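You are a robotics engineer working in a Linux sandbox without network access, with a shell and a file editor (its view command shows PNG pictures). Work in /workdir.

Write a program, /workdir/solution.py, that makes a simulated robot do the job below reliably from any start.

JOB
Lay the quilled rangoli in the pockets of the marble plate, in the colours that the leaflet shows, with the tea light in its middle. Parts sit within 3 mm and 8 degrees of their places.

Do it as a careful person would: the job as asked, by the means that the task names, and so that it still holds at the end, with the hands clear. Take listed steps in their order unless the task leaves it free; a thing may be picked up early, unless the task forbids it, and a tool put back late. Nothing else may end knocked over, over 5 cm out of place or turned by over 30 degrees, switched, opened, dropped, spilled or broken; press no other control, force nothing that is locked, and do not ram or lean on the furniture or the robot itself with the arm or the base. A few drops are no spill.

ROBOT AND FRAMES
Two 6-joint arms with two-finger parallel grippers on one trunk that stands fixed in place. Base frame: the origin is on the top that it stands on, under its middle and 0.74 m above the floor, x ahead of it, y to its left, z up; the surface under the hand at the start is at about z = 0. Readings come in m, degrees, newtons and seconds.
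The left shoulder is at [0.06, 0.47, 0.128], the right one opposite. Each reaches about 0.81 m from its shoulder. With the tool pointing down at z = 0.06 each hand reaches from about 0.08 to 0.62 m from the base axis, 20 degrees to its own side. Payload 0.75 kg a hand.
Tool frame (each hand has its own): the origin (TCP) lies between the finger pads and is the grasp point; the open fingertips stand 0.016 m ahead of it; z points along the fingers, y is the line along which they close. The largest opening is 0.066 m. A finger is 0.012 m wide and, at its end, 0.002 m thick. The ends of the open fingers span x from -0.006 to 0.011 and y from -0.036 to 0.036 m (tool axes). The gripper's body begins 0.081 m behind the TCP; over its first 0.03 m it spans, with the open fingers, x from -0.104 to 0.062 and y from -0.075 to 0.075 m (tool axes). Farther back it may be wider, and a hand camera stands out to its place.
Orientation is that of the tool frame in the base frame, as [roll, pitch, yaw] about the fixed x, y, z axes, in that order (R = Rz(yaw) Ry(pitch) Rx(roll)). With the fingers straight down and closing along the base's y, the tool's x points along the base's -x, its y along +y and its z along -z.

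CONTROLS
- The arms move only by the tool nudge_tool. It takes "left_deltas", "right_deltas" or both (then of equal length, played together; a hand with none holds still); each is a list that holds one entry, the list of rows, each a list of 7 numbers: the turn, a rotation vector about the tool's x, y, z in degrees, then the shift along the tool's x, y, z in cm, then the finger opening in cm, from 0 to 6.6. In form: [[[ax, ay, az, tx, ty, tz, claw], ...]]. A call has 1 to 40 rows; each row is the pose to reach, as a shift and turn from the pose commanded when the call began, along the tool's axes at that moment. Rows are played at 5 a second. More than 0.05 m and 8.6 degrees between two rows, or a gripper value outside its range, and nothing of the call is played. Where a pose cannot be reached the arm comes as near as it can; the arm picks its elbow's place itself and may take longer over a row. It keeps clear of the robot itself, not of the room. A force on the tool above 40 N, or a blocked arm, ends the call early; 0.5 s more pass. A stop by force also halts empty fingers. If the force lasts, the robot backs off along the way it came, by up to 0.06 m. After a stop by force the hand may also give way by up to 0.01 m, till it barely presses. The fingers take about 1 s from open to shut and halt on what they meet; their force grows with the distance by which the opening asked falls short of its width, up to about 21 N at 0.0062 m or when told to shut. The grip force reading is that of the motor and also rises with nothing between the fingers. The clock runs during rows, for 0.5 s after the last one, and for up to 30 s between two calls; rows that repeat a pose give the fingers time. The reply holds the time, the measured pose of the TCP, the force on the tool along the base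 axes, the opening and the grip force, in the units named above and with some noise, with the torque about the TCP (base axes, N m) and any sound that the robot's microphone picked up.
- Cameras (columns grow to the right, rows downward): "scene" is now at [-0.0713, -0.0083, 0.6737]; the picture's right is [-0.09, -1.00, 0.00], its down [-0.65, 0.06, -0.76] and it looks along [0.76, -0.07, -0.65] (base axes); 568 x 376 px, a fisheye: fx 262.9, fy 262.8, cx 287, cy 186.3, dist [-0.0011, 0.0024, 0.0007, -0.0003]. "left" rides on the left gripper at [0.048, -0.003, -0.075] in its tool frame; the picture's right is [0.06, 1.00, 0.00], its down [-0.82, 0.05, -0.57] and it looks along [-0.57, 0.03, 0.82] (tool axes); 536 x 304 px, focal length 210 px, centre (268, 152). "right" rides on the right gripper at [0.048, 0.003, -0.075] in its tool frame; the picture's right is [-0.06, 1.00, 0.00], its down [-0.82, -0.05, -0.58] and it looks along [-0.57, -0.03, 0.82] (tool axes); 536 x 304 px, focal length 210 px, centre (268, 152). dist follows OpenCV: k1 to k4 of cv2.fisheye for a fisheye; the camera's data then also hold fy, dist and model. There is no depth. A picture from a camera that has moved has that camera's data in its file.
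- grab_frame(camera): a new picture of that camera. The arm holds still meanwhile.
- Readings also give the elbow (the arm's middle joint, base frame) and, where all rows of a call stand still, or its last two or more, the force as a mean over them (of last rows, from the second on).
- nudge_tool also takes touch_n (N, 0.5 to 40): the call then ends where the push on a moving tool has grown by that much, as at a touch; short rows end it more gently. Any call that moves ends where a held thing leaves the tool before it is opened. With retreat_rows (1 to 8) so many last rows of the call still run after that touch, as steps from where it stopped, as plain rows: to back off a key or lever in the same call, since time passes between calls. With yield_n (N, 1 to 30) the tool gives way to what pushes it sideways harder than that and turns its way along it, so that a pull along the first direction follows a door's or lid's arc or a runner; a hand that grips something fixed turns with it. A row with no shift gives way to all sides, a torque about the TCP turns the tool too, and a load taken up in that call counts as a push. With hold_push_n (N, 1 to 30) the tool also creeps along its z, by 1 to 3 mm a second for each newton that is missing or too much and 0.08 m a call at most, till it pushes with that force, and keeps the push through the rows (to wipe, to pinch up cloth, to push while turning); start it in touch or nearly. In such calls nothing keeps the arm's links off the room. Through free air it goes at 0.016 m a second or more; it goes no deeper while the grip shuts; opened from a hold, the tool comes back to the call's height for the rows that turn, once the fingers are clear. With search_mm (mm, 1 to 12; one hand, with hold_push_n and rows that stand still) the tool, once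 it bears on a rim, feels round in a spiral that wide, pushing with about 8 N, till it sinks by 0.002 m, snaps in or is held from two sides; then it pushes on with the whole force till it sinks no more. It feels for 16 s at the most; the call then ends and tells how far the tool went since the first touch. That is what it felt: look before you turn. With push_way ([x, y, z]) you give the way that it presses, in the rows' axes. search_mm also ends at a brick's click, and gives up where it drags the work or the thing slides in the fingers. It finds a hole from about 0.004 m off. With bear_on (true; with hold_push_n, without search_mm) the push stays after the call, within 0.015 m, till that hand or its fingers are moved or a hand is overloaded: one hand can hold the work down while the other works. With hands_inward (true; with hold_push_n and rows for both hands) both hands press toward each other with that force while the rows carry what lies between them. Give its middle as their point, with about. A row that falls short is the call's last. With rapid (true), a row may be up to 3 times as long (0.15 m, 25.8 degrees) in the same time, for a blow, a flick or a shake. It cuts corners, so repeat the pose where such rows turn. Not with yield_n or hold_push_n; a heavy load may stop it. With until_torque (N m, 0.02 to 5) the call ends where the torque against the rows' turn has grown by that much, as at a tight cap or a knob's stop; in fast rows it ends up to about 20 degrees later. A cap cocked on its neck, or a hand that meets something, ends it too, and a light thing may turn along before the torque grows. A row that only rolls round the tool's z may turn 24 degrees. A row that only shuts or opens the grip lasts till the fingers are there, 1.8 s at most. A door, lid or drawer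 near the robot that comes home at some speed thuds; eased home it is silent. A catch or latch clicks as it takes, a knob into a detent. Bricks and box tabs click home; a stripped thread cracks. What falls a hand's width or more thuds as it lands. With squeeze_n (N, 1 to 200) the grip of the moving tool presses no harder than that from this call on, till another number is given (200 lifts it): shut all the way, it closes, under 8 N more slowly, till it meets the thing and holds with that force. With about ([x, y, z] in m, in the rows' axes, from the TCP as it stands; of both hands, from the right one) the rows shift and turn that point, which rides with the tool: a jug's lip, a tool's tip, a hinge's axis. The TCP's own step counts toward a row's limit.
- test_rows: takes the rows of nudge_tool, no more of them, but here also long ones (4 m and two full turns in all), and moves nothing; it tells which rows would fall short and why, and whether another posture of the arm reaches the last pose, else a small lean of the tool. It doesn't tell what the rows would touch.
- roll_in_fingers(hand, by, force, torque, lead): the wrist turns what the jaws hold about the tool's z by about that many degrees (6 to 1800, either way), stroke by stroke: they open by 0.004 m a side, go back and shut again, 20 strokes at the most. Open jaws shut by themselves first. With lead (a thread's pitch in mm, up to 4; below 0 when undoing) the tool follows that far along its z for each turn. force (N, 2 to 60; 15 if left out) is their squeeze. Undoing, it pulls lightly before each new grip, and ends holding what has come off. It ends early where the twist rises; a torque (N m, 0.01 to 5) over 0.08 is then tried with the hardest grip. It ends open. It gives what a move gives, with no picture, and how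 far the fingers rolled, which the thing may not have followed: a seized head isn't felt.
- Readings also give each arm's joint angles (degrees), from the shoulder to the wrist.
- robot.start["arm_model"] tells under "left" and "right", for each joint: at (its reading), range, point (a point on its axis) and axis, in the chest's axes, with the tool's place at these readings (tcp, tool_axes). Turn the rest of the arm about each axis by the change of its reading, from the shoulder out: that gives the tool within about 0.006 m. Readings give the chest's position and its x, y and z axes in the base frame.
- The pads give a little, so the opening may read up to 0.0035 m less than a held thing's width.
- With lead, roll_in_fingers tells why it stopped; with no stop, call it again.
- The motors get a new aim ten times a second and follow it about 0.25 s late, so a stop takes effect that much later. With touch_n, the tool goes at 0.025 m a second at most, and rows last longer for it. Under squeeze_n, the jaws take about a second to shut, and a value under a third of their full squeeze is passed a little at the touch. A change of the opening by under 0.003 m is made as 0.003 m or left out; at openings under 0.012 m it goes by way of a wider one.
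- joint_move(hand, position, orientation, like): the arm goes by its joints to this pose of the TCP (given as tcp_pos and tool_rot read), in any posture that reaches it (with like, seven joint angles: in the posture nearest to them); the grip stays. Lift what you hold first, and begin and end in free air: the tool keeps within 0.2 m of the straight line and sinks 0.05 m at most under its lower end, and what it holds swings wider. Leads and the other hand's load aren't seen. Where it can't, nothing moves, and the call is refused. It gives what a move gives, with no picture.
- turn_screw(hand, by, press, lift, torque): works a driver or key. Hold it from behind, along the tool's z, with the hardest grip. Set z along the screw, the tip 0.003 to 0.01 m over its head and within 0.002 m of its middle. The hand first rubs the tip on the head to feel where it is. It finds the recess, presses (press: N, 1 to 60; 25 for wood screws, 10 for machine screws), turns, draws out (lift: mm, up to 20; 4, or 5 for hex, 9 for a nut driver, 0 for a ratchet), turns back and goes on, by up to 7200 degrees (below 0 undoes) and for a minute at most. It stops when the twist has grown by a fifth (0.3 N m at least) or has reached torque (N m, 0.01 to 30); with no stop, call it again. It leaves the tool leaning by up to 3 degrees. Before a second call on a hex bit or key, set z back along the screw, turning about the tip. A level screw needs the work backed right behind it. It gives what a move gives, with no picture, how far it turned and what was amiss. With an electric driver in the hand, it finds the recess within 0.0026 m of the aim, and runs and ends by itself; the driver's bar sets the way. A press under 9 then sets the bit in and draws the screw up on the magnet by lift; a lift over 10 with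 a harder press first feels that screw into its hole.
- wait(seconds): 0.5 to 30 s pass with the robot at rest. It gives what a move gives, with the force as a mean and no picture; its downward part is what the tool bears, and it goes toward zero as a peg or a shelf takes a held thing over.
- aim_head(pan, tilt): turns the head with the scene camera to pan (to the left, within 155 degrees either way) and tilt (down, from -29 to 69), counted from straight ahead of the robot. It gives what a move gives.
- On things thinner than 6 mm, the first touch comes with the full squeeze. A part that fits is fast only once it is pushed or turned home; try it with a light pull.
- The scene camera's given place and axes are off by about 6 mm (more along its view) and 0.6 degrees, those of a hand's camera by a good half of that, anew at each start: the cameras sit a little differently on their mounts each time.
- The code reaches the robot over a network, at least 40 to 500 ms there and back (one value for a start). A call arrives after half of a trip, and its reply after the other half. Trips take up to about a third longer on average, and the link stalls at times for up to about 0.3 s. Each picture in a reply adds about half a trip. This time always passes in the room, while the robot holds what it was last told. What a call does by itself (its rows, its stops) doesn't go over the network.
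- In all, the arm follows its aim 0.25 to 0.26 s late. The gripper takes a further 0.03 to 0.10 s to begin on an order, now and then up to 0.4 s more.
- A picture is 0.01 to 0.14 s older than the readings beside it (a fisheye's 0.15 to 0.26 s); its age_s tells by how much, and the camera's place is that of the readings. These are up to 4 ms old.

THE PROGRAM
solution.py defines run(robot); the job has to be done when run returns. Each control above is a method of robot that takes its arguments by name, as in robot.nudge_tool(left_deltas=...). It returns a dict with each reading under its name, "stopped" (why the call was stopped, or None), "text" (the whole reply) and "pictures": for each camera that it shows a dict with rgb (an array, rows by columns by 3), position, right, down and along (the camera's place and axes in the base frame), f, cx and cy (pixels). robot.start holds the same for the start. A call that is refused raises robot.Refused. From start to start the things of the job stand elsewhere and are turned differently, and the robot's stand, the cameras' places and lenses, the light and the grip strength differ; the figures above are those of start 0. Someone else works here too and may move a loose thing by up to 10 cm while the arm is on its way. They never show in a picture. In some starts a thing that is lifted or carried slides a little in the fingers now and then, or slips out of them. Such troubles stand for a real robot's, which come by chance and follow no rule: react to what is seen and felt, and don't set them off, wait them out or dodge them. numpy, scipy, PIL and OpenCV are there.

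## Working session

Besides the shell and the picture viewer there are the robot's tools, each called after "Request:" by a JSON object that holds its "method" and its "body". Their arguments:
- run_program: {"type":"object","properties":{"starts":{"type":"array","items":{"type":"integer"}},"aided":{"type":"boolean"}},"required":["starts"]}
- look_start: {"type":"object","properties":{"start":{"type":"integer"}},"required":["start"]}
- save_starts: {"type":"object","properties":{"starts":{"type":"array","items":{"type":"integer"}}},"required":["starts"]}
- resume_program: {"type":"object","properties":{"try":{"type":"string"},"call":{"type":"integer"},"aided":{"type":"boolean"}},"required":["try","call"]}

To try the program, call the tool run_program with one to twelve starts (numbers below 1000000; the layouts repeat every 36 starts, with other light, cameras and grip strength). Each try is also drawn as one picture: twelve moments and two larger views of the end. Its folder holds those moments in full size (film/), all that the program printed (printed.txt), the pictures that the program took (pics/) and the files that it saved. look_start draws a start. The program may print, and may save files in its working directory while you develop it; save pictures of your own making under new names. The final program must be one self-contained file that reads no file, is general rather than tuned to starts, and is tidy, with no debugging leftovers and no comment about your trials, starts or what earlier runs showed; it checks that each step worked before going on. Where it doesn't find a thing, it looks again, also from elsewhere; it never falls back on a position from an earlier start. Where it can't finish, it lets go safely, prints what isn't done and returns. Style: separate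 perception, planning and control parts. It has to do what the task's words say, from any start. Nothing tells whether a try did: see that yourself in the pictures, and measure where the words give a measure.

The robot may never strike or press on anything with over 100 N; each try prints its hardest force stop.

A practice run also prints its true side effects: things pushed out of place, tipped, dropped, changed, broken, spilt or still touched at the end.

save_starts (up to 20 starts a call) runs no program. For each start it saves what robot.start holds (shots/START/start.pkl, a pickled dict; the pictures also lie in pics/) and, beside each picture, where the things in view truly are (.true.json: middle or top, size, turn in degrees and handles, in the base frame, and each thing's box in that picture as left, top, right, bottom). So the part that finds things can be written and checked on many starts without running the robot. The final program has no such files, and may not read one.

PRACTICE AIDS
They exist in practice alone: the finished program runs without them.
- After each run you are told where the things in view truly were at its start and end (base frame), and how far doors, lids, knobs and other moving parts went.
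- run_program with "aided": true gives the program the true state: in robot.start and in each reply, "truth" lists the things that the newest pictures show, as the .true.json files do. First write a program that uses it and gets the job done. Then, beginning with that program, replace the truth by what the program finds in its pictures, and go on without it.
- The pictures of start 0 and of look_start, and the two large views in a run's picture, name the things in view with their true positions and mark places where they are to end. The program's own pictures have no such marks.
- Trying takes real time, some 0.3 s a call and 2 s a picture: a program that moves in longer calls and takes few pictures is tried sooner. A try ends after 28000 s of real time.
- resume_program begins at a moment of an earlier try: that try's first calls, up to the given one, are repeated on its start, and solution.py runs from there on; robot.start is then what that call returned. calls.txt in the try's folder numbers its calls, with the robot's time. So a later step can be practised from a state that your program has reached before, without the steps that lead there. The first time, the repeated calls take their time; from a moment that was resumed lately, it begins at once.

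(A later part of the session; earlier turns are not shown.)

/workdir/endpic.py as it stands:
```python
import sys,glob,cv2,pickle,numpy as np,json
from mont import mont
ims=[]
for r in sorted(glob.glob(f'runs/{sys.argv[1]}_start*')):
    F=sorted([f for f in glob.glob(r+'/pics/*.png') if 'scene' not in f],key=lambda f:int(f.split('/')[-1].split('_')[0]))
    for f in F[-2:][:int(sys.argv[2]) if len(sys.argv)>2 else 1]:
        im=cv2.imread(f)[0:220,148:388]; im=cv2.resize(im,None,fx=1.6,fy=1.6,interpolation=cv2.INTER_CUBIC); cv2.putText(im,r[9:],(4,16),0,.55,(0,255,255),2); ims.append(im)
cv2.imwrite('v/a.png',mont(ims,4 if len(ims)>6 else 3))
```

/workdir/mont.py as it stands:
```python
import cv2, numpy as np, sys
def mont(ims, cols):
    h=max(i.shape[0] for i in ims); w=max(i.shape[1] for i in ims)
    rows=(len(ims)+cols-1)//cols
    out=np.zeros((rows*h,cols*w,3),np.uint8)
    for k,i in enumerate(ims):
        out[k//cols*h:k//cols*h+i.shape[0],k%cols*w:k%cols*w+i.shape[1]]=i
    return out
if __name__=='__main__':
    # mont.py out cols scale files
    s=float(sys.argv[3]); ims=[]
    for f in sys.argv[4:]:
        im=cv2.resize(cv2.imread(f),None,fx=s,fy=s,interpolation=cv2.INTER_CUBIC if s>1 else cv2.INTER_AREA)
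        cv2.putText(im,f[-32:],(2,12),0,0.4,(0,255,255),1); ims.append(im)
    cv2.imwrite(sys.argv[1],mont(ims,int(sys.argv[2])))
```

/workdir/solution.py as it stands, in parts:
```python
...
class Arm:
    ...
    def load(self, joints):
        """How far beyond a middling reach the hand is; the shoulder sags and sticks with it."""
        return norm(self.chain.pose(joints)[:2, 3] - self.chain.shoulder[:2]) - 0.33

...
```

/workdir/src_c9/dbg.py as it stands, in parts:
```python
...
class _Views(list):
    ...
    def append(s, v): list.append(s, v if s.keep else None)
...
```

View /workdir/v/a.png

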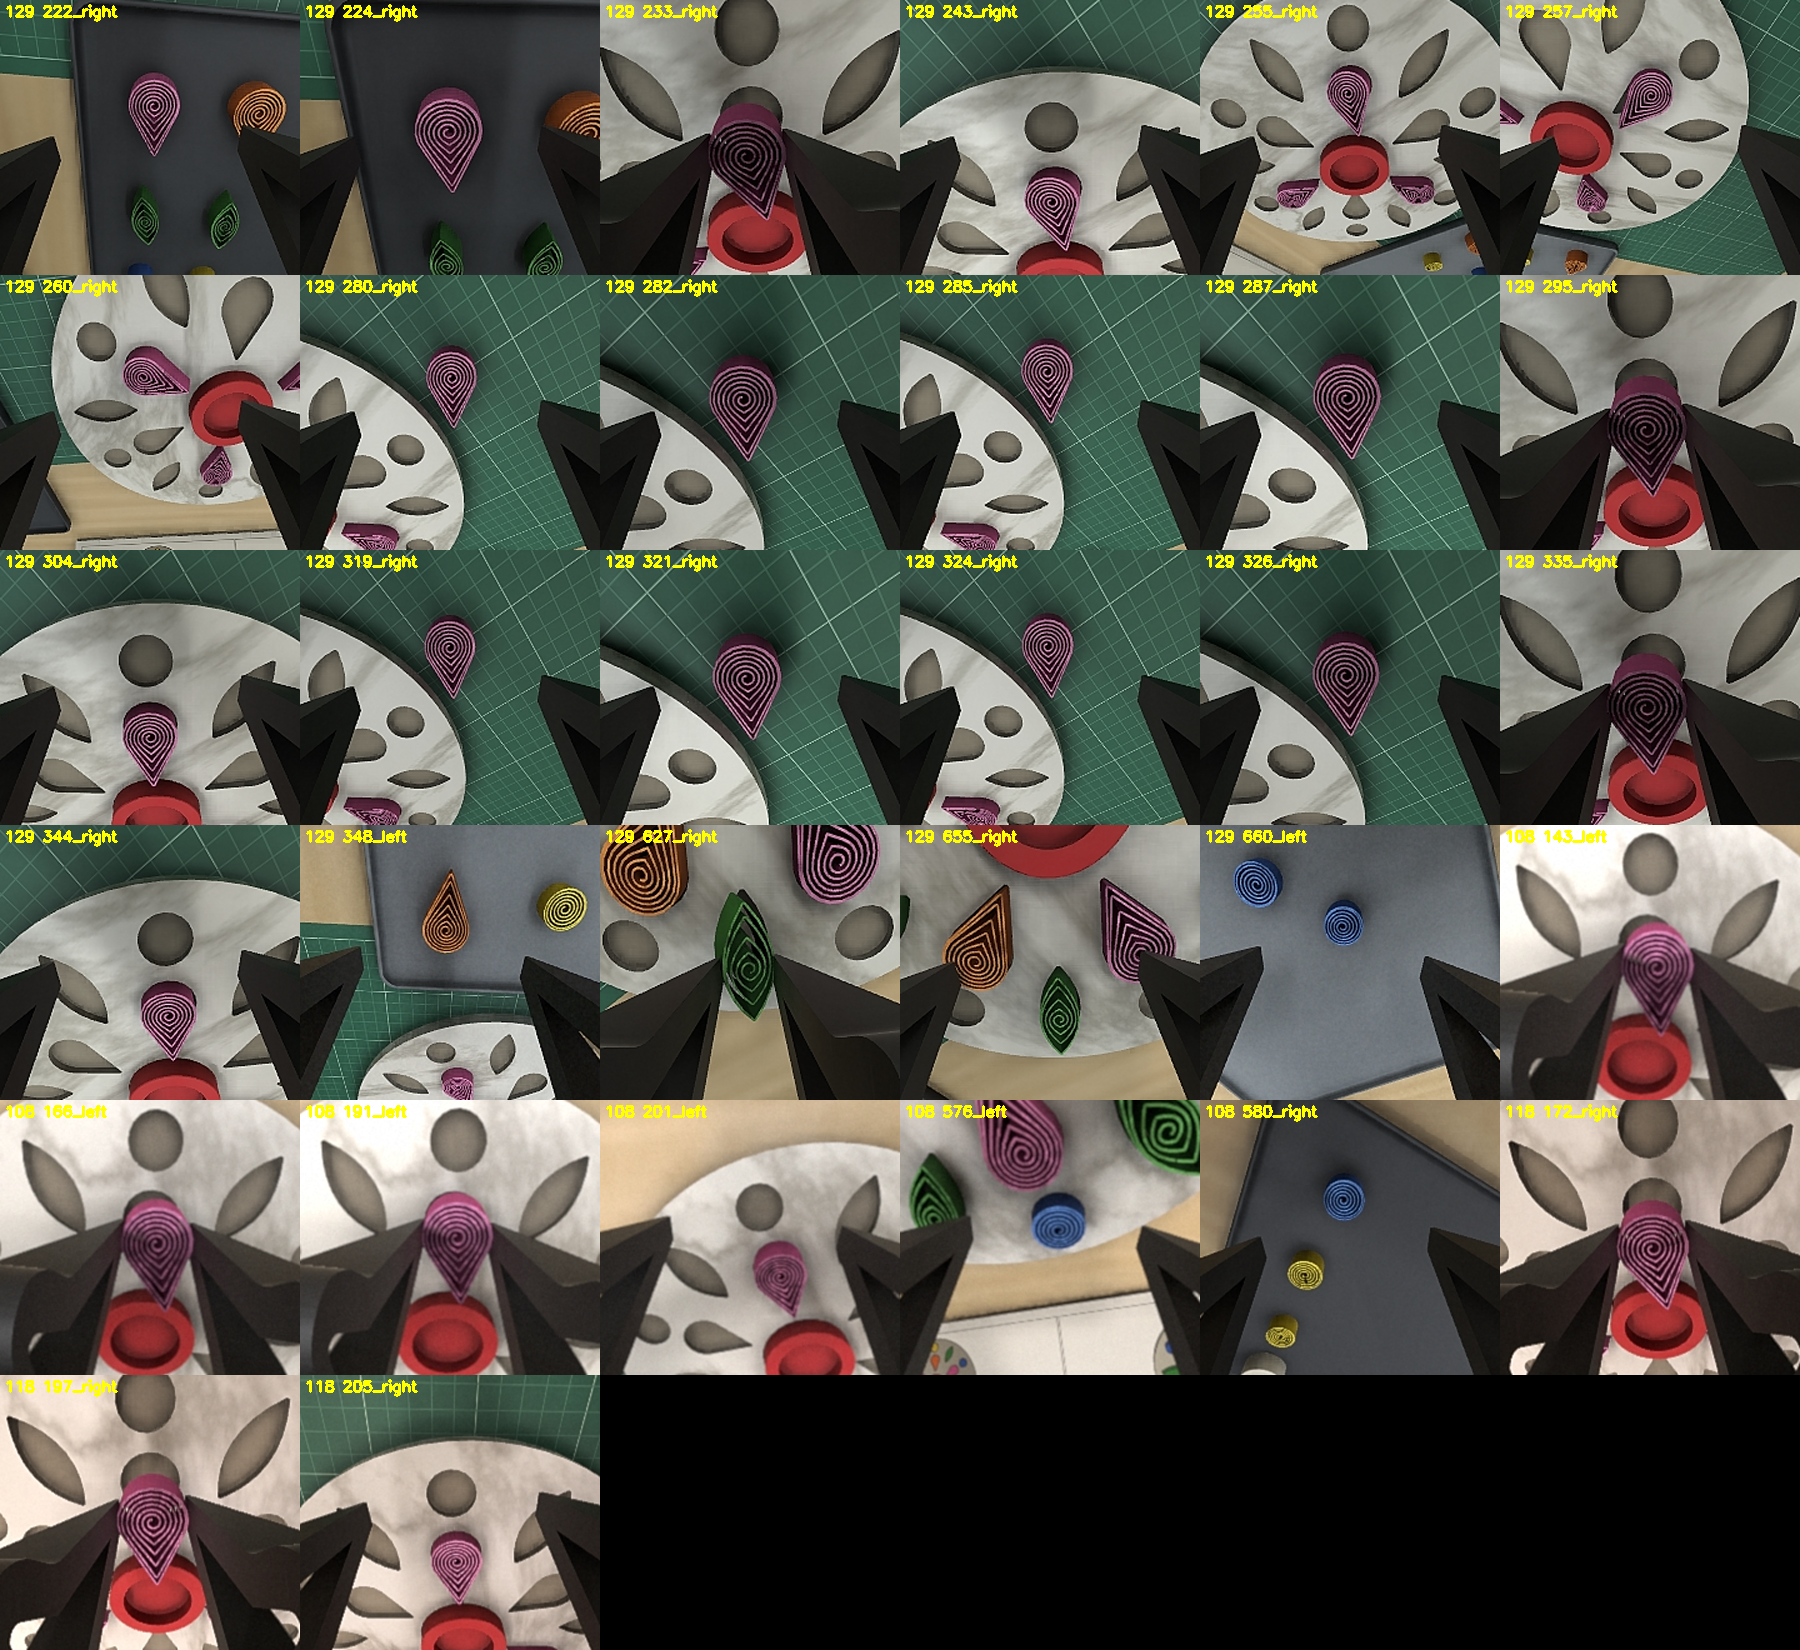

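Request:
{"method": "run_program", "body": {"starts": [145,146,150,151,153,163,164,169,170,172,173,177], "aided": false}}

```text
start 145: the program ran to its end; ended at 1072 s after 551 calls; force stops 0; side effects: none; picture: runs/034_start145/film.png
truly, at the start (base frame, m): marble rangoli plate middle [0.295, 0.04, 0.007], turned -88.0 degrees; large quilled petal middle [0.377, 0.31, 0.012], turned -88.0 degrees; large quilled leaf middle [0.223, 0.505, 0.008], turned 92.0 degrees; large quilled coil middle [0.35, 0.255, 0.012], turned -149.0 degrees; large quilled petal middle [0.272, 0.258, 0.012], turned -94.0 degrees; large quilled leaf middle [0.445, 0.33, 0.012], turned -94.0 degrees; large quilled coil middle [0.253, 0.33, 0.012], turned -28.0 degrees; large quilled petal middle [0.345, 0.495, 0.008], turned 166.0 degrees; large quilled leaf middle [0.447, 0.406, 0.012], turned 81.0 degrees; large quilled coil middle [0.309, 0.342, 0.012], turned -5.0 degrees; large quilled petal middle [0.331, -0.169, 0.012], turned 101.0 degrees; large quilled leaf middle [0.274, -0.245, 0.012], turned -80.0 degrees; large quilled coil middle [0.331, -0.321, 0.012], turned -90.0 degrees; large quilled petal middle [0.274, -0.169, 0.012], turned 95.0 degrees; large quilled leaf middle [0.331, -0.245, 0.012], turned -88.0 degrees; large quilled coil middle [0.274, -0.321, 0.012], turned -96.0 degrees
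truly, at the end (base frame, m): marble rangoli plate middle [0.295, 0.04, 0.007], turned -88.0 degrees; large quilled petal middle [0.353, 0.043, 0.017], turned 2.0 degrees; large quilled leaf middle [0.371, 0.088, 0.017], turned 33.0 degrees; large quilled coil middle [0.242, 0.124, 0.017], turned -175.0 degrees; large quilled petal middle [0.322, 0.091, 0.017], turned 62.0 degrees; large quilled leaf middle [0.215, 0.082, 0.017], turned -27.0 degrees; large quilled coil middle [0.343, 0.129, 0.017], turned -91.0 degrees; large quilled petal middle [0.264, 0.089, 0.017], turned 123.0 degrees; large quilled leaf middle [0.292, 0.13, 0.017], turned 93.0 degrees; large quilled coil middle [0.396, 0.043, 0.017], turned 1.0 degrees; large quilled petal middle [0.327, -0.01, 0.017], turned -57.0 degrees; large quilled leaf middle [0.298, -0.051, 0.017], turned -88.0 degrees; large quilled coil middle [0.349, -0.046, 0.017], turned -23.0 degrees; large quilled petal middle [0.267, -0.012, 0.017], turned -118.0 degrees; large quilled leaf middle [0.219, -0.009, 0.017], turned -148.0 degrees; large quilled coil middle [0.248, -0.05, 0.017], turned -64.0 degrees
The rangoli is laid.

start 146: the program ran to its end; ended at 1131 s after 571 calls; force stops 0; side effects: none; picture: runs/034_start146/film.png
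truly, at the start (base frame, m): marble rangoli plate middle [0.27, -0.001, 0.007], turned -93.0 degrees; large quilled petal middle [0.281, 0.285, 0.012], turned -81.0 degrees; large quilled leaf middle [0.289, 0.427, 0.008], turned -9.0 degrees; large quilled coil middle [0.334, 0.298, 0.012], turned -59.0 degrees; large quilled petal middle [0.224, 0.209, 0.012], turned -93.0 degrees; large quilled leaf middle [0.396, 0.285, 0.012], turned -93.0 degrees; large quilled coil middle [0.344, 0.22, 0.012], turned -152.0 degrees; large quilled petal middle [0.224, 0.285, 0.012], turned -76.0 degrees; large quilled leaf middle [0.396, 0.361, 0.012], turned 83.0 degrees; large quilled coil middle [0.27, 0.369, 0.012], turned -17.0 degrees; large quilled petal middle [0.281, -0.219, 0.012], turned 101.0 degrees; large quilled leaf middle [0.224, -0.295, 0.012], turned -80.0 degrees; large quilled coil middle [0.281, -0.371, 0.012], turned -90.0 degrees; large quilled petal middle [0.224, -0.219, 0.012], turned 95.0 degrees; large quilled leaf middle [0.281, -0.295, 0.012], turned -88.0 degrees; large quilled coil middle [0.224, -0.371, 0.012], turned -96.0 degrees
truly, at the end (base frame, m): marble rangoli plate middle [0.27, -0.001, 0.007], turned -93.0 degrees; large quilled petal middle [0.244, 0.05, 0.017], turned 116.0 degrees; large quilled leaf middle [0.351, 0.039, 0.017], turned 27.0 degrees; large quilled coil middle [0.37, -0.006, 0.017], turned -56.0 degrees; large quilled petal middle [0.302, 0.048, 0.017], turned 57.0 degrees; large quilled leaf middle [0.275, 0.089, 0.017], turned -93.0 degrees; large quilled coil middle [0.325, 0.083, 0.017], turned 141.0 degrees; large quilled petal middle [0.238, -0.05, 0.017], turned -124.0 degrees; large quilled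 leaf middle [0.194, 0.049, 0.017], turned 149.0 degrees; large quilled coil middle [0.225, 0.088, 0.017], turned -50.0 degrees; large quilled petal middle [0.211, 0.002, 0.017], turned 176.0 degrees; large quilled leaf middle [0.264, -0.092, 0.017], turned -93.0 degrees; large quilled coil middle [0.169, 0.004, 0.017], turned -99.0 degrees; large quilled petal middle [0.329, -0.004, 0.017], turned -2.0 degrees; large quilled leaf middle [0.345, -0.051, 0.017], turned 147.0 degrees; large quilled coil middle [0.214, -0.087, 0.017], turned -70.0 degrees
The rangoli is laid.

start 150: the program ran to its end; ended at 900 s after 551 calls; force stops 0; side effects: none; picture: runs/034_start150/film.png
truly, at the start (base frame, m): marble rangoli plate middle [0.295, 0.009, 0.007], turned -90.0 degrees; large quilled petal middle [0.281, 0.285, 0.012], turned -81.0 degrees; large quilled leaf middle [0.217, 0.27, 0.012], turned 127.0 degrees; large quilled coil middle [0.168, 0.257, 0.008], turned 131.0 degrees; large quilled petal middle [0.224, 0.209, 0.012], turned -93.0 degrees; large quilled leaf middle [0.396, 0.285, 0.012], turned -93.0 degrees; large quilled coil middle [0.344, 0.312, 0.012], turned -119.0 degrees; large quilled petal middle [0.27, 0.384, 0.012], turned 106.0 degrees; large quilled leaf middle [0.396, 0.361, 0.012], turned 83.0 degrees; large quilled coil middle [0.265, 0.464, 0.008], turned -90.0 degrees; large quilled petal middle [0.281, -0.219, 0.012], turned 101.0 degrees; large quilled leaf middle [0.224, -0.295, 0.012], turned -80.0 degrees; large quilled coil middle [0.281, -0.371, 0.012], turned -90.0 degrees; large quilled petal middle [0.224, -0.219, 0.012], turned 95.0 degrees; large quilled leaf middle [0.281, -0.295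, 0.012], turned -88.0 degrees; large quilled coil middle [0.224, -0.371, 0.012], turned -96.0 degrees
truly, at the end (base frame, m): marble rangoli plate middle [0.295, 0.009, 0.007], turned -90.0 degrees; large quilled petal middle [0.354, 0.01, 0.017], turned 0.0 degrees; large quilled leaf middle [0.373, 0.054, 0.017], turned 30.0 degrees; large quilled coil middle [0.243, 0.097, 0.017], turned 132.0 degrees; large quilled petal middle [0.324, 0.06, 0.017], turned 60.0 degrees; large quilled leaf middle [0.217, 0.053, 0.017], turned -28.0 degrees; large quilled coil middle [0.344, 0.096, 0.017], turned 177.0 degrees; large quilled petal middle [0.266, 0.059, 0.017], turned 120.0 degrees; large quilled leaf middle [0.294, 0.099, 0.017], turned 90.0 degrees; large quilled coil middle [0.396, 0.009, 0.017], turned 66.0 degrees; large quilled petal middle [0.324, -0.042, 0.017], turned -59.0 degrees; large quilled leaf middle [0.296, -0.081, 0.017], turned -90.0 degrees; large quilled coil middle [0.194, 0.008, 0.017], turned -94.0 degrees; large quilled petal middle [0.266, -0.042, 0.017], turned -120.0 degrees; large quilled leaf middle [0.217, -0.037, 0.017], turned -150.0 degrees; large quilled coil middle [0.245, -0.079, 0.017], turned -66.0 degrees
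The rangoli is laid.

start 151: the program ran to its end; ended at 1101 s after 570 calls; force stops 0; side effects: none; picture: runs/034_start151/film.png
truly, at the start (base frame, m): marble rangoli plate middle [0.353, -0.042, 0.007], turned -88.0 degrees; large quilled petal middle [0.269, 0.295, 0.012], turned 102.0 degrees; large quilled leaf middle [0.345, 0.398, 0.008], turned -90.0 degrees; large quilled coil middle [0.368, 0.337, 0.012], turned -95.0 degrees; large quilled petal middle [0.274, 0.159, 0.012], turned -93.0 degrees; large quilled leaf middle [0.446, 0.235, 0.012], turned -93.0 degrees; large quilled coil middle [0.333, 0.19, 0.012], turned -19.0 degrees; large quilled petal middle [0.252, 0.226, 0.012], turned 31.0 degrees; large quilled leaf middle [0.446, 0.311, 0.012], turned 83.0 degrees; large quilled coil middle [0.296, 0.423, 0.008], turned -111.0 degrees; large quilled petal middle [0.331, -0.269, 0.012], turned 101.0 degrees; large quilled leaf middle [0.274, -0.345, 0.012], turned -80.0 degrees; large quilled coil middle [0.331, -0.421, 0.012], turned -90.0 degrees; large quilled petal middle [0.274, -0.269, 0.012], turned 95.0 degrees; large quilled leaf middle [0.331, -0.345, 0.012], turned -88.0 degrees; large quilled coil middle [0.274, -0.421, 0.012], turned -96.0 degrees
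truly, at the end (base frame, m): marble rangoli plate middle [0.353, -0.042, 0.007], turned -88.0 degrees; large quilled petal middle [0.322, 0.008, 0.017], turned 122.0 degrees; large quilled leaf middle [0.433, -0.085, 0.017], turned 152.0 degrees; large quilled coil middle [0.3, 0.044, 0.017], turned -123.0 degrees; large quilled petal middle [0.381, 0.009, 0.017], turned 62.0 degrees; large quilled leaf middle [0.274, 0.0, 0.017], turned -28.0 degrees; large quilled coil middle [0.401, 0.047, 0.017], turned -52.0 degrees; large quilled petal middle [0.411, -0.04, 0.017], turned 3.0 degrees; large quilled leaf middle [0.35, 0.048, 0.017], turned 92.0 degrees; large quilled coil middle [0.454, -0.039, 0.017], turned 45.0 degrees; large quilled petal middle [0.294, -0.044, 0.017], turned -178.0 degrees; large quilled leaf middle [0.277, -0.089, 0.017], turned -149.0 degrees; large quilled coil middle [0.405, -0.129, 0.017], turned 7.0 degrees; large quilled petal middle [0.326, -0.093, 0.017], turned -118.0 degrees; large quilled leaf middle [0.356, -0.133, 0.017], turned -88.0 degrees; large quilled coil middle [0.306, -0.131, 0.017], turned -36.0 degrees
The rangoli is laid.

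start 153: the program ran to its end; ended at 914 s after 525 calls; force stops 0; side effects: none; picture: runs/034_start153/film.png
truly, at the start (base frame, m): marble rangoli plate middle [0.272, 0.006, 0.007], turned -93.0 degrees; large quilled petal middle [0.283, 0.308, 0.012], turned -121.0 degrees; large quilled leaf middle [0.304, 0.451, 0.008], turned -178.0 degrees; large quilled coil middle [0.339, 0.209, 0.012], turned 84.0 degrees; large quilled petal middle [0.224, 0.209, 0.012], turned -93.0 degrees; large quilled leaf middle [0.396, 0.285, 0.012], turned -93.0 degrees; large quilled coil middle [0.282, 0.246, 0.012], turned -179.0 degrees; large quilled petal middle [0.344, 0.293, 0.012], turned -96.0 degrees; large quilled leaf middle [0.396, 0.361, 0.012], turned 83.0 degrees; large quilled coil middle [0.229, 0.371, 0.012], turned 125.0 degrees; large quilled petal middle [0.281, -0.219, 0.012], turned 101.0 degrees; large quilled leaf middle [0.224, -0.295, 0.012], turned -80.0 degrees; large quilled coil middle [0.281, -0.371, 0.012], turned -90.0 degrees; large quilled petal middle [0.224, -0.219, 0.012], turned 95.0 degrees; large quilled leaf middle [0.281, -0.295, 0.012], turned -88.0 degrees; large quilled coil middle [0.224, -0.371, 0.012], turned -96.0 degrees
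truly, at the end (base frame, m): marble rangoli plate middle [0.272, 0.006, 0.007], turned -93.0 degrees; large quilled petal middle [0.246, 0.058, 0.017], turned 117.0 degrees; large quilled leaf middle [0.278, 0.096, 0.017], turned 87.0 degrees; large quilled coil middle [0.373, 0.0, 0.017], turned 85.0 degrees; large quilled petal middle [0.304, 0.054, 0.017], turned 57.0 degrees; large quilled leaf middle [0.353, 0.046, 0.017], turned 27.0 degrees; large quilled coil middle [0.328, 0.091, 0.017], turned 143.0 degrees; large quilled petal middle [0.24, -0.043, 0.017], turned -123.0 degrees; large quilled leaf middle [0.196, 0.056, 0.017], turned 147.0 degrees; large quilled coil middle [0.226, 0.096, 0.017], turned 91.0 degrees; large quilled petal middle [0.214, 0.009, 0.017], turned 177.0 degrees; large quilled leaf middle [0.348, -0.043, 0.017], turned -33.0 degrees; large quilled coil middle [0.171, 0.012, 0.017], turned -99.0 degrees; large quilled petal middle [0.331, 0.002, 0.017], turned -3.0 degrees; large quilled leaf middle [0.192, -0.035, 0.017], turned -153.0 degrees; large quilled coil middle [0.216, -0.079, 0.017], turned -46.0 degrees
The rangoli is laid.

start 163: the program ran to its end; ended at 1392 s after 687 calls; force stops 0; side effects: none; picture: runs/034_start163/film.png
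truly, at the start (base frame, m): marble rangoli plate middle [0.347, 0.037, 0.007], turned -91.0 degrees; large quilled petal middle [0.279, 0.516, 0.008], turned 158.0 degrees; large quilled leaf middle [0.274, 0.411, 0.012], turned 90.0 degrees; large quilled coil middle [0.26, 0.331, 0.012], turned 139.0 degrees; large quilled petal middle [0.274, 0.259, 0.012], turned -93.0 degrees; large quilled leaf middle [0.446, 0.335, 0.012], turned -93.0 degrees; large quilled coil middle [0.218, 0.492, 0.008], turned -109.0 degrees; large quilled petal middle [0.357, 0.432, 0.012], turned -81.0 degrees; large quilled leaf middle [0.446, 0.411, 0.012], turned 83.0 degrees; large quilled coil middle [0.383, 0.358, 0.012], turned 67.0 degrees; large quilled petal middle [0.331, -0.169, 0.012], turned 101.0 degrees; large quilled leaf middle [0.274, -0.245, 0.012], turned -80.0 degrees; large quilled coil middle [0.331, -0.321, 0.012], turned -90.0 degrees; large quilled petal middle [0.274, -0.169, 0.012], turned 95.0 degrees; large quilled leaf middle [0.331, -0.245, 0.012], turned -88.0 degrees; large quilled coil middle [0.274, -0.321, 0.012], turned -96.0 degrees
truly, at the end (base frame, m): marble rangoli plate middle [0.347, 0.037, 0.007], turned -91.0 degrees; large quilled petal middle [0.318, 0.088, 0.017], turned 120.0 degrees; large quilled leaf middle [0.348, 0.127, 0.017], turned 89.0 degrees; large quilled coil middle [0.297, 0.125, 0.017], turned 108.0 degrees; large quilled petal middle [0.376, 0.088, 0.017], turned 60.0 degrees; large quilled leaf middle [0.424, -0.008, 0.017], turned -30.0 degrees; large quilled coil middle [0.398, 0.125, 0.017], turned 156.0 degrees; large quilled petal middle [0.405, 0.036, 0.017], turned -1.0 degrees; large quilled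 leaf middle [0.269, 0.083, 0.017], turned 150.0 degrees; large quilled coil middle [0.448, 0.036, 0.017], turned 74.0 degrees; large quilled petal middle [0.289, 0.038, 0.017], turned 179.0 degrees; large quilled leaf middle [0.268, -0.007, 0.017], turned -151.0 degrees; large quilled coil middle [0.396, -0.051, 0.017], turned -25.0 degrees; large quilled petal middle [0.317, -0.014, 0.017], turned -121.0 degrees; large quilled leaf middle [0.346, -0.053, 0.017], turned -91.0 degrees; large quilled coil middle [0.296, -0.049, 0.017], turned -64.0 degrees
The rangoli is laid.

start 164: the program ran to its end; ended at 962 s after 550 calls; force stops 0; side effects: none; picture: runs/034_start164/film.png
truly, at the start (base frame, m): marble rangoli plate middle [0.319, -0.013, 0.007], turned -91.0 degrees; large quilled petal middle [0.311, 0.469, 0.008], turned 61.0 degrees; large quilled leaf middle [0.345, 0.393, 0.012], turned 168.0 degrees; large quilled coil middle [0.333, 0.222, 0.012], turned -85.0 degrees; large quilled petal middle [0.274, 0.209, 0.012], turned -93.0 degrees; large quilled leaf middle [0.446, 0.285, 0.012], turned -93.0 degrees; large quilled coil middle [0.394, 0.225, 0.012], turned 150.0 degrees; large quilled petal middle [0.3, 0.3, 0.012], turned -19.0 degrees; large quilled leaf middle [0.446, 0.361, 0.012], turned 83.0 degrees; large quilled coil middle [0.38, 0.318, 0.012], turned 118.0 degrees; large quilled petal middle [0.331, -0.219, 0.012], turned 101.0 degrees; large quilled leaf middle [0.274, -0.295, 0.012], turned -80.0 degrees; large quilled coil middle [0.331, -0.371, 0.012], turned -90.0 degrees; large quilled petal middle [0.274, -0.219, 0.012], turned 95.0 degrees; large quilled leaf middle [0.331, -0.295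, 0.012], turned -88.0 degrees; large quilled coil middle [0.274, -0.371, 0.012], turned -96.0 degrees
truly, at the end (base frame, m): marble rangoli plate middle [0.319, -0.014, 0.007], turned -91.0 degrees; large quilled petal middle [0.291, 0.038, 0.017], turned 119.0 degrees; large quilled leaf middle [0.398, 0.031, 0.017], turned -151.0 degrees; large quilled coil middle [0.42, -0.015, 0.017], turned -81.0 degrees; large quilled petal middle [0.348, 0.037, 0.017], turned 59.0 degrees; large quilled leaf middle [0.32, 0.077, 0.017], turned -90.0 degrees; large quilled coil middle [0.37, 0.073, 0.017], turned 84.0 degrees; large quilled petal middle [0.377, -0.014, 0.017], turned 0.0 degrees; large quilled leaf middle [0.241, 0.033, 0.017], turned 150.0 degrees; large quilled coil middle [0.269, 0.075, 0.017], turned 88.0 degrees; large quilled petal middle [0.261, -0.013, 0.017], turned 179.0 degrees; large quilled leaf middle [0.396, -0.06, 0.017], turned 149.0 degrees; large quilled coil middle [0.218, -0.013, 0.017], turned -93.0 degrees; large quilled petal middle [0.288, -0.064, 0.017], turned -121.0 degrees; large quilled leaf middle [0.317, -0.104, 0.017], turned -91.0 degrees; large quilled coil middle [0.267, -0.101, 0.017], turned -67.0 degrees
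The rangoli is laid.

start 169: the program ran to its end; ended at 942 s after 541 calls; force stops 0; side effects: none; picture: runs/034_start169/film.png
truly, at the start (base frame, m): marble rangoli plate middle [0.294, 0.044, 0.007], turned -92.0 degrees; large quilled petal middle [0.306, 0.366, 0.012], turned -28.0 degrees; large quilled leaf middle [0.333, 0.51, 0.008], turned -18.0 degrees; large quilled coil middle [0.339, 0.259, 0.012], turned 84.0 degrees; large quilled petal middle [0.224, 0.259, 0.012], turned -93.0 degrees; large quilled leaf middle [0.396, 0.335, 0.012], turned -93.0 degrees; large quilled coil middle [0.241, 0.438, 0.012], turned 45.0 degrees; large quilled petal middle [0.286, 0.27, 0.012], turned -39.0 degrees; large quilled leaf middle [0.396, 0.411, 0.012], turned 83.0 degrees; large quilled coil middle [0.246, 0.387, 0.012], turned -102.0 degrees; large quilled petal middle [0.281, -0.169, 0.012], turned 101.0 degrees; large quilled leaf middle [0.224, -0.245, 0.012], turned -80.0 degrees; large quilled coil middle [0.281, -0.321, 0.012], turned -90.0 degrees; large quilled petal middle [0.224, -0.169, 0.012], turned 95.0 degrees; large quilled leaf middle [0.281, -0.245, 0.012], turned -88.0 degrees; large quilled coil middle [0.224, -0.321, 0.012], turned -96.0 degrees
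truly, at the end (base frame, m): marble rangoli plate middle [0.294, 0.044, 0.007], turned -92.0 degrees; large quilled petal middle [0.352, 0.043, 0.017], turned -2.0 degrees; large quilled leaf middle [0.297, 0.135, 0.017], turned -90.0 degrees; large quilled coil middle [0.245, 0.134, 0.017], turned 52.0 degrees; large quilled petal middle [0.324, 0.094, 0.017], turned 58.0 degrees; large quilled leaf middle [0.217, 0.092, 0.017], turned -32.0 degrees; large quilled coil middle [0.347, 0.13, 0.017], turned -52.0 degrees; large quilled petal middle [0.263, -0.005, 0.017], turned -121.0 degrees; large quilled leaf middle [0.373, 0.087, 0.017], turned 27.0 degrees; large quilled coil middle [0.394, 0.042, 0.017], turned 130.0 degrees; large quilled petal middle [0.321, -0.008, 0.017], turned -62.0 degrees; large quilled leaf middle [0.37, -0.004, 0.017], turned -32.0 degrees; large quilled coil middle [0.193, 0.048, 0.017], turned -98.0 degrees; large quilled petal middle [0.265, 0.096, 0.017], turned 118.0 degrees; large quilled leaf middle [0.214, 0.002, 0.017], turned -152.0 degrees; large quilled coil middle [0.24, -0.041, 0.017], turned -67.0 degrees
The rangoli is laid.

start 170: the program ran to its end; ended at 1263 s after 689 calls; force stops 0; side effects: none; picture: runs/034_start170/film.png
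truly, at the start (base frame, m): marble rangoli plate middle [0.359, -0.054, 0.007], turned -90.0 degrees; large quilled petal middle [0.346, 0.171, 0.012], turned 102.0 degrees; large quilled leaf middle [0.322, 0.299, 0.012], turned -26.0 degrees; large quilled coil middle [0.321, 0.231, 0.012], turned 48.0 degrees; large quilled petal middle [0.274, 0.159, 0.012], turned -93.0 degrees; large quilled leaf middle [0.446, 0.235, 0.012], turned -93.0 degrees; large quilled coil middle [0.268, 0.278, 0.012], turned -102.0 degrees; large quilled petal middle [0.391, 0.255, 0.012], turned 51.0 degrees; large quilled leaf middle [0.446, 0.311, 0.012], turned 83.0 degrees; large quilled coil middle [0.293, 0.42, 0.008], turned -128.0 degrees; large quilled petal middle [0.331, -0.269, 0.012], turned 101.0 degrees; large quilled leaf middle [0.274, -0.345, 0.012], turned -80.0 degrees; large quilled coil middle [0.331, -0.421, 0.012], turned -90.0 degrees; large quilled petal middle [0.274, -0.269, 0.012], turned 95.0 degrees; large quilled leaf middle [0.331, -0.345, 0.012], turned -88.0 degrees; large quilled coil middle [0.274, -0.421, 0.012], turned -96.0 degrees
truly, at the end (base frame, m): marble rangoli plate middle [0.359, -0.054, 0.007], turned -90.0 degrees; large quilled petal middle [0.33, -0.003, 0.017], turned 121.0 degrees; large quilled leaf middle [0.359, 0.036, 0.017], turned -88.0 degrees; large quilled coil middle [0.309, 0.033, 0.017], turned 21.0 degrees; large quilled petal middle [0.389, -0.002, 0.017], turned 61.0 degrees; large quilled leaf middle [0.281, -0.01, 0.017], turned -29.0 degrees; large quilled coil middle [0.41, 0.034, 0.017], turned -167.0 degrees; large quilled petal middle [0.418, -0.054, 0.017], turned 0.0 degrees; large quilled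 leaf middle [0.437, -0.008, 0.017], turned 31.0 degrees; large quilled coil middle [0.461, -0.053, 0.017], turned 26.0 degrees; large quilled petal middle [0.3, -0.054, 0.017], turned 180.0 degrees; large quilled leaf middle [0.437, -0.098, 0.017], turned -30.0 degrees; large quilled coil middle [0.41, -0.141, 0.017], turned 4.0 degrees; large quilled petal middle [0.33, -0.104, 0.017], turned -120.0 degrees; large quilled leaf middle [0.281, -0.099, 0.017], turned -150.0 degrees; large quilled coil middle [0.309, -0.142, 0.017], turned -41.0 degrees
The rangoli is laid.

start 172: the program ran to its end; ended at 911 s after 546 calls; force stops 0; side effects: none; picture: runs/034_start172/film.png
truly, at the start (base frame, m): marble rangoli plate middle [0.269, -0.004, 0.007], turned -90.0 degrees; large quilled petal middle [0.257, 0.464, 0.008], turned 117.0 degrees; large quilled leaf middle [0.167, 0.311, 0.008], turned -93.0 degrees; large quilled coil middle [0.286, 0.228, 0.012], turned 167.0 degrees; large quilled petal middle [0.224, 0.209, 0.012], turned -93.0 degrees; large quilled leaf middle [0.396, 0.285, 0.012], turned -93.0 degrees; large quilled coil middle [0.313, 0.296, 0.012], turned 18.0 degrees; large quilled petal middle [0.342, 0.464, 0.008], turned 106.0 degrees; large quilled leaf middle [0.396, 0.361, 0.012], turned 83.0 degrees; large quilled coil middle [0.336, 0.255, 0.012], turned 156.0 degrees; large quilled petal middle [0.281, -0.219, 0.012], turned 101.0 degrees; large quilled leaf middle [0.224, -0.295, 0.012], turned -80.0 degrees; large quilled coil middle [0.281, -0.371, 0.012], turned -90.0 degrees; large quilled petal middle [0.224, -0.219, 0.012], turned 95.0 degrees; large quilled leaf middle [0.281, -0.295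, 0.012], turned -88.0 degrees; large quilled coil middle [0.224, -0.371, 0.012], turned -96.0 degrees
truly, at the end (base frame, m): marble rangoli plate middle [0.269, -0.004, 0.007], turned -90.0 degrees; large quilled petal middle [0.24, -0.054, 0.017], turned -120.0 degrees; large quilled leaf middle [0.346, 0.042, 0.017], turned 30.0 degrees; large quilled coil middle [0.217, 0.084, 0.017], turned 166.0 degrees; large quilled petal middle [0.297, 0.047, 0.017], turned 61.0 degrees; large quilled leaf middle [0.269, 0.086, 0.017], turned -89.0 degrees; large quilled coil middle [0.319, 0.084, 0.017], turned -47.0 degrees; large quilled petal middle [0.24, 0.047, 0.017], turned 120.0 degrees; large quilled leaf middle [0.19, 0.041, 0.017], turned 150.0 degrees; large quilled coil middle [0.37, -0.003, 0.017], turned 161.0 degrees; large quilled petal middle [0.21, -0.004, 0.017], turned -180.0 degrees; large quilled leaf middle [0.27, -0.094, 0.017], turned -90.0 degrees; large quilled coil middle [0.319, -0.091, 0.017], turned -25.0 degrees; large quilled petal middle [0.328, -0.003, 0.017], turned 0.0 degrees; large quilled leaf middle [0.192, -0.049, 0.017], turned -150.0 degrees; large quilled coil middle [0.219, -0.092, 0.017], turned -67.0 degrees
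The rangoli is laid.

start 173: the program ran to its end; ended at 1032 s after 608 calls; force stops 0; side effects: none; picture: runs/034_start173/film.png
truly, at the start (base frame, m): marble rangoli plate middle [0.344, -0.099, 0.007], turned -93.0 degrees; large quilled petal middle [0.331, 0.185, 0.012], turned -81.0 degrees; large quilled leaf middle [0.288, 0.235, 0.012], turned -172.0 degrees; large quilled coil middle [0.382, 0.209, 0.012], turned 27.0 degrees; large quilled petal middle [0.274, 0.109, 0.012], turned -93.0 degrees; large quilled leaf middle [0.446, 0.185, 0.012], turned -93.0 degrees; large quilled coil middle [0.383, 0.167, 0.012], turned 74.0 degrees; large quilled petal middle [0.299, 0.351, 0.008], turned -4.0 degrees; large quilled leaf middle [0.446, 0.261, 0.012], turned 83.0 degrees; large quilled coil middle [0.246, 0.169, 0.012], turned -103.0 degrees; large quilled petal middle [0.331, -0.319, 0.012], turned 101.0 degrees; large quilled leaf middle [0.274, -0.395, 0.012], turned -80.0 degrees; large quilled coil middle [0.331, -0.471, 0.012], turned -90.0 degrees; large quilled petal middle [0.274, -0.319, 0.012], turned 95.0 degrees; large quilled leaf middle [0.331, -0.395, 0.012], turned -88.0 degrees; large quilled coil middle [0.274, -0.471, 0.012], turned -96.0 degrees
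truly, at the end (base frame, m): marble rangoli plate middle [0.344, -0.099, 0.007], turned -93.0 degrees; large quilled petal middle [0.317, -0.046, 0.017], turned 117.0 degrees; large quilled leaf middle [0.268, -0.051, 0.017], turned 149.0 degrees; large quilled coil middle [0.297, -0.009, 0.017], turned -6.0 degrees; large quilled petal middle [0.285, -0.096, 0.017], turned 178.0 degrees; large quilled leaf middle [0.347, -0.009, 0.017], turned -92.0 degrees; large quilled coil middle [0.398, -0.013, 0.017], turned 5.0 degrees; large quilled petal middle [0.313, -0.148, 0.017], turned -122.0 degrees; large quilled leaf middle [0.423, -0.057, 0.017], turned 28.0 degrees; large quilled coil middle [0.444, -0.103, 0.017], turned -140.0 degrees; large quilled petal middle [0.371, -0.15, 0.017], turned -63.0 degrees; large quilled leaf middle [0.263, -0.14, 0.017], turned -153.0 degrees; large quilled coil middle [0.39, -0.189, 0.017], turned 2.0 degrees; large quilled petal middle [0.402, -0.102, 0.017], turned -3.0 degrees; large quilled leaf middle [0.339, -0.189, 0.017], turned -92.0 degrees; large quilled coil middle [0.289, -0.184, 0.017], turned -39.0 degrees
The rangoli is laid.

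start 177: the program ran to its end; ended at 963 s after 548 calls; force stops 0; side effects: none; picture: runs/034_start177/film.png
truly, at the start (base frame, m): marble rangoli plate middle [0.284, 0.061, 0.007], turned -91.0 degrees; large quilled petal middle [0.276, 0.403, 0.012], turned -173.0 degrees; large quilled leaf middle [0.178, 0.518, 0.008], turned 82.0 degrees; large quilled coil middle [0.328, 0.363, 0.012], turned 91.0 degrees; large quilled petal middle [0.224, 0.259, 0.012], turned -93.0 degrees; large quilled leaf middle [0.396, 0.335, 0.012], turned -93.0 degrees; large quilled coil middle [0.327, 0.507, 0.008], turned 150.0 degrees; large quilled petal middle [0.224, 0.335, 0.012], turned -76.0 degrees; large quilled leaf middle [0.396, 0.411, 0.012], turned 83.0 degrees; large quilled coil middle [0.284, 0.284, 0.012], turned -9.0 degrees; large quilled petal middle [0.287, -0.157, 0.012], turned 98.0 degrees; large quilled leaf middle [0.225, -0.23, 0.012], turned -84.0 degrees; large quilled coil middle [0.277, -0.309, 0.012], turned -94.0 degrees; large quilled petal middle [0.23, -0.154, 0.012], turned 91.0 degrees; large quilled leaf middle [0.282, -0.233, 0.012], turned -92.0 degrees; large quilled coil middle [0.22, -0.306, 0.012], turned -100.0 degrees
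truly, at the end (base frame, m): marble rangoli plate middle [0.284, 0.061, 0.007], turned -91.0 degrees; large quilled petal middle [0.255, 0.113, 0.017], turned 120.0 degrees; large quilled leaf middle [0.362, 0.104, 0.017], turned 29.0 degrees; large quilled coil middle [0.384, 0.059, 0.017], turned 94.0 degrees; large quilled petal middle [0.313, 0.111, 0.017], turned 60.0 degrees; large quilled leaf middle [0.206, 0.107, 0.017], turned -31.0 degrees; large quilled coil middle [0.336, 0.147, 0.017], turned 53.0 degrees; large quilled petal middle [0.343, 0.059, 0.017], turned -1.0 degrees; large quilled leaf middle [0.285, 0.15, 0.017], turned 89.0 degrees; large quilled coil middle [0.235, 0.149, 0.017], turned -41.0 degrees; large quilled petal middle [0.225, 0.061, 0.017], turned 179.0 degrees; large quilled leaf middle [0.281, -0.03, 0.017], turned -91.0 degrees; large quilled coil middle [0.331, -0.028, 0.017], turned -31.0 degrees; large quilled petal middle [0.253, 0.01, 0.017], turned -122.0 degrees; large quilled leaf middle [0.36, 0.014, 0.017], turned -31.0 degrees; large quilled coil middle [0.232, -0.026, 0.017], turned -103.0 degrees
The rangoli is laid.
```

```bash
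cd /workdir && cmp solution.py runs/034_start177/solution.py && echo same; python3 - <<'E'
import numpy as np,glob,json,re
D={
145:"295 40 -88|p 353 43 2|l 371 88 33|c 242 124|p 322 91 62|l 215 82 -27|c 343 129|p 264 89 123|l 292 130 93|c 396 43|p 327 -10 -57|l 298 -51 -88|c 349 -46|p 267 -12 -118|l 219 -9 -148|c 248 -50",
146:"270 -1 -93|p 244 50 116|l 351 39 27|c 370 -6|p 302 48 57|l 275 89 -93|c 325 83|p 238 -50 -124|l 194 49 149|c 225 88|p 211 2 176|l 264 -92 -93|c 169 4|p 329 -4 -2|l 345 -51 147|c 214 -87",
150:"295 9 -90|p 354 10 0|l 373 54 30|c 243 97|p 324 60 60|l 217 53 -28|c 344 96|p 266 59 120|l 294 99 90|c 396 9|p 324 -42 -59|l 296 -81 -90|c 194 8|p 266 -42 -120|l 217 -37 -150|c 245 -79",
151:"353 -42 -88|p 322 8 122|l 433 -85 152|c 300 44|p 381 9 62|l 274 0 -28|c 401 47|p 411 -40 3|l 350 48 92|c 454 -39|p 294 -44 -178|l 277 -89 -149|c 405 -129|p 326 -93 -118|l 356 -133 -88|c 306 -131",
153:"272 6 -93|p 246 58 117|l 278 96 87|c 373 0|p 304 54 57|l 353 46 27|c 328 91|p 240 -43 -123|l 196 56 147|c 226 96|p 214 9 177|l 348 -43 -33|c 171 12|p 331 2 -3|l 192 -35 -153|c 216 -79",
163:"347 37 -91|p 318 88 120|l 348 127 89|c 297 125|p 376 88 60|l 424 -8 -30|c 398 125|p 405 36 -1|l 269 83 150|c 448 36|p 289 38 179|l 268 -7 -151|c 396 -51|p 317 -14 -121|l 346 -53 -91|c 296 -49",
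164:"319 -14 -91|p 291 38 119|l 398 31 -151|c 420 -15|p 348 37 59|l 320 77 -90|c 370 73|p 377 -14 0|l 241 33 150|c 269 75|p 261 -13 179|l 396 -60 149|c 218 -13|p 288 -64 -121|l 317 -104 -91|c 267 -101",
169:"294 44 -92|p 352 43 -2|l 297 135 -90|c 245 134|p 324 94 58|l 217 92 -32|c 347 130|p 263 -5 -121|l 373 87 27|c 394 42|p 321 -8 -62|l 370 -4 -32|c 193 48|p 265 96 118|l 214 2 -152|c 240 -41",
170:"359 -54 -90|p 330 -3 121|l 359 36 -88|c 309 33|p 389 -2 61|l 281 -10 -29|c 410 34|p 418 -54 0|l 437 -8 31|c 461 -53|p 300 -54 180|l 437 -98 -30|c 410 -141|p 330 -104 -120|l 281 -99 -150|c 309 -142",
172:"269 -4 -90|p 240 -54 -120|l 346 42 30|c 217 84|p 297 47 61|l 269 86 -89|c 319 84|p 240 47 120|l 190 41 150|c 370 -3|p 210 -4 -180|l 270 -94 -90|c 319 -91|p 328 -3 0|l 192 -49 -150|c 219 -92",
173:"344 -99 -93|p 317 -46 117|l 268 -51 149|c 297 -9|p 285 -96 178|l 347 -9 -92|c 398 -13|p 313 -148 -122|l 423 -57 28|c 444 -103|p 371 -150 -63|l 263 -140 -153|c 390 -189|p 402 -102 -3|l 339 -189 -92|c 289 -184",
177:"284 61 -91|p 255 113 120|l 362 104 29|c 384 59|p 313 111 60|l 206 107 -31|c 336 147|p 343 59 -1|l 285 150 89|c 235 149|p 225 61 179|l 281 -30 -91|c 331 -28|p 253 10 -122|l 360 14 -31|c 232 -26"}
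R={'p':(58.5,30),'l':(90,0),'c':(101,30)}
def seq(run,p):
    F=sorted(glob.glob(run+'/pics/*.png'),key=lambda f:int(f.split('/')[-1].split('_')[0])); out=''
    for f in F:
        if 'scene' in f: out+='S'; continue
        d=json.load(open(f[:-3]+'json'))
        c=np.array(d['position']); a=np.array(d['along']); dn=np.array(d['down'])
        z=0.82*a-0.57*dn; x=-0.57*a-0.82*dn; tcp=c+0.075*z-0.048*x
        on=np.hypot(*(tcp[:2]-p))<0.15
        out+= '^' if tcp[2]>0.125 else ('P' if on else ('i' if tcp[2]<0.06 else 'h'))
    return out
for s,t in D.items():
    h,*P=t.split('|'); x,y,w=map(float,h.split()); e=[];a=[]
    for p in P:
        k,*v=p.split(); v=list(map(float,v)); r,o=R[k]
        A=w+o+np.arange(6)*60
        d=np.hypot(x+r*np.cos(np.radians(A))-v[0],y+r*np.sin(np.radians(A))-v[1]); i=d.argmin(); e.append(d[i])
        if k!='c':
            per=360 if k=='p' else 180; a.append(abs((v[2]-A[i]+per/2)%per-per/2))
    run=f'runs/034_start{s}'; q=seq(run,(x/1e3,y/1e3))
    jm=[l.split()[0] for l in open(run+'/calls.txt') if 'joint_move' in l]
    print(s,'mm %.1f deg %.0f'%(max(e),max(a)),'jm',jm,'lays',q.count('iP'),q[29:])
P={108:(.337,-.006),113:(.333,-.054),116:(.313,.055),118:(.281,0),123:(.347,-.054),126:(.323,-.05),129:(.318,-.044),130:(.369,.036),132:(.299,-.057),135:(.317,-.016),139:(.333,-.017),143:(.287,.027)}
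print({s:seq(f'runs/033_start{s}',p).count('iP') for s,p in P.items()})
E
python3 endpic.py 034 2
```

```text
same
145 mm 1.7 deg 1 jm ['2', '4', '550'] lays 20 hiPPhiPPhiPPhiPPhiPPhiPPhiPPhiPPhiPPhiPPhiPPhhiPPShihiPPhiPPhiPPhiPPhiPPhiPPhiPPhhiPP^^
146 mm 1.7 deg 2 jm ['2', '4', '570'] lays 20 hiPPhiPPhiPPhiPPhiPPhiPPhiPPhhiPPhiPPhihihiPPhiPPhiPPhiPPhiPPhiPPhiPPhiPPhiPPhiPPhiPP^^
150 mm 1.6 deg 2 jm ['2', '4', '550'] lays 20 hiPPhiPPhiPPhiPPhiPPhiPPhiPPhiPPhiPPhiPPhiPPhiPPhiPPhhihihiPPhiPPhiPPhiPPhiPPhiPPhiPP^^
151 mm 2.0 deg 1 jm ['2', '4', '569'] lays 21 hiPPhiPPhiPPhiPPhiPPhiPPhiPPhiPPhiPPhiPPhiPPhiPPhiPPhiPPhiPPhiPPhiPPhiPPhiPPhiPPhiPP^^
153 mm 1.3 deg 0 jm ['2', '4', '524'] lays 20 hiPPhiPPhiPPhiPPhiPPhiPPhiPPhihiPPhiPPhiPPhiPPhiPPhiPPhiPPhiPPhiPPhiPPhiPPhiPPhhiPP^^
163 mm 1.8 deg 1 jm ['2', '4', '686'] lays 23 hiPPhiPPhiPPhiPPhiPPPPPShiPPhhhh^hhhhiPPhiPPhiPPhiPPhiPPhiPPhiPPhiPPhiPPhiPPhiPPhiPPhiPPhiPPhiPPhhiPPhiPP^^
164 mm 1.4 deg 1 jm ['2', '4', '549'] lays 20 hhiPPhiPPhiPPhiPPhiPPhiPPhiPPhhiPPhiPPhihihiPPhiPPhiPPhiPPhiPPhiPPhiPPhiPPhiPPhiPPhiPP^^
169 mm 1.8 deg 2 jm ['2', '4', '540'] lays 20 hiPPhiPPhiPPhiPPhiPPhiPPhiPPhiPPhiPPhiPPhiPPhiPPhiPPhiPPhiPPhiPPhiPPhiPPhiPPhiPP^^
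170 mm 1.5 deg 2 jm ['2', '4', '688'] lays 22 hhiPPhiPPhiPPhiPPShihhh^^^hhhShihiPPhiPPhiPPhhhh^^^hiPPhiPPhiPPhiPPhiPPhiPPShihiPPhiPPhiPPhiPPhiPPhiPPhiPPhiPPhiPP^^
172 mm 1.6 deg 1 jm ['2', '4', '545'] lays 20 hiPPhiPPhiPPhiPPhiPPhiPPhiPPhhiPPhiPPhihihiPPhiPPhiPPhiPPhiPPhiPPhiPPhiPPhiPPhiPPhiPP^^
173 mm 1.7 deg 2 jm ['2', '4', '607'] lays 20 hiPPhiPPhiPPShihiPPhiPPhiPPhiPPhiPPhiPPhiPPhiPPhhihihhiPPShihiPPhiPPhiPPhhihihiPPhiPPhiPPhiPPhiPP^^
177 mm 2.1 deg 1 jm ['2', '4', '547'] lays 20 hiPPhiPPhiPPhiPPhiPPhiPPhiPPhiPPhiPPhiPPhiPPhiPPShihhiPPhiPPhiPPhiPPhiPPhiPPhiPPhiPP^^
{108: 23, 113: 20, 116: 21, 118: 22, 123: 20, 126: 21, 129: 24, 130: 20, 132: 20, 135: 20, 139: 21, 143: 20}
```

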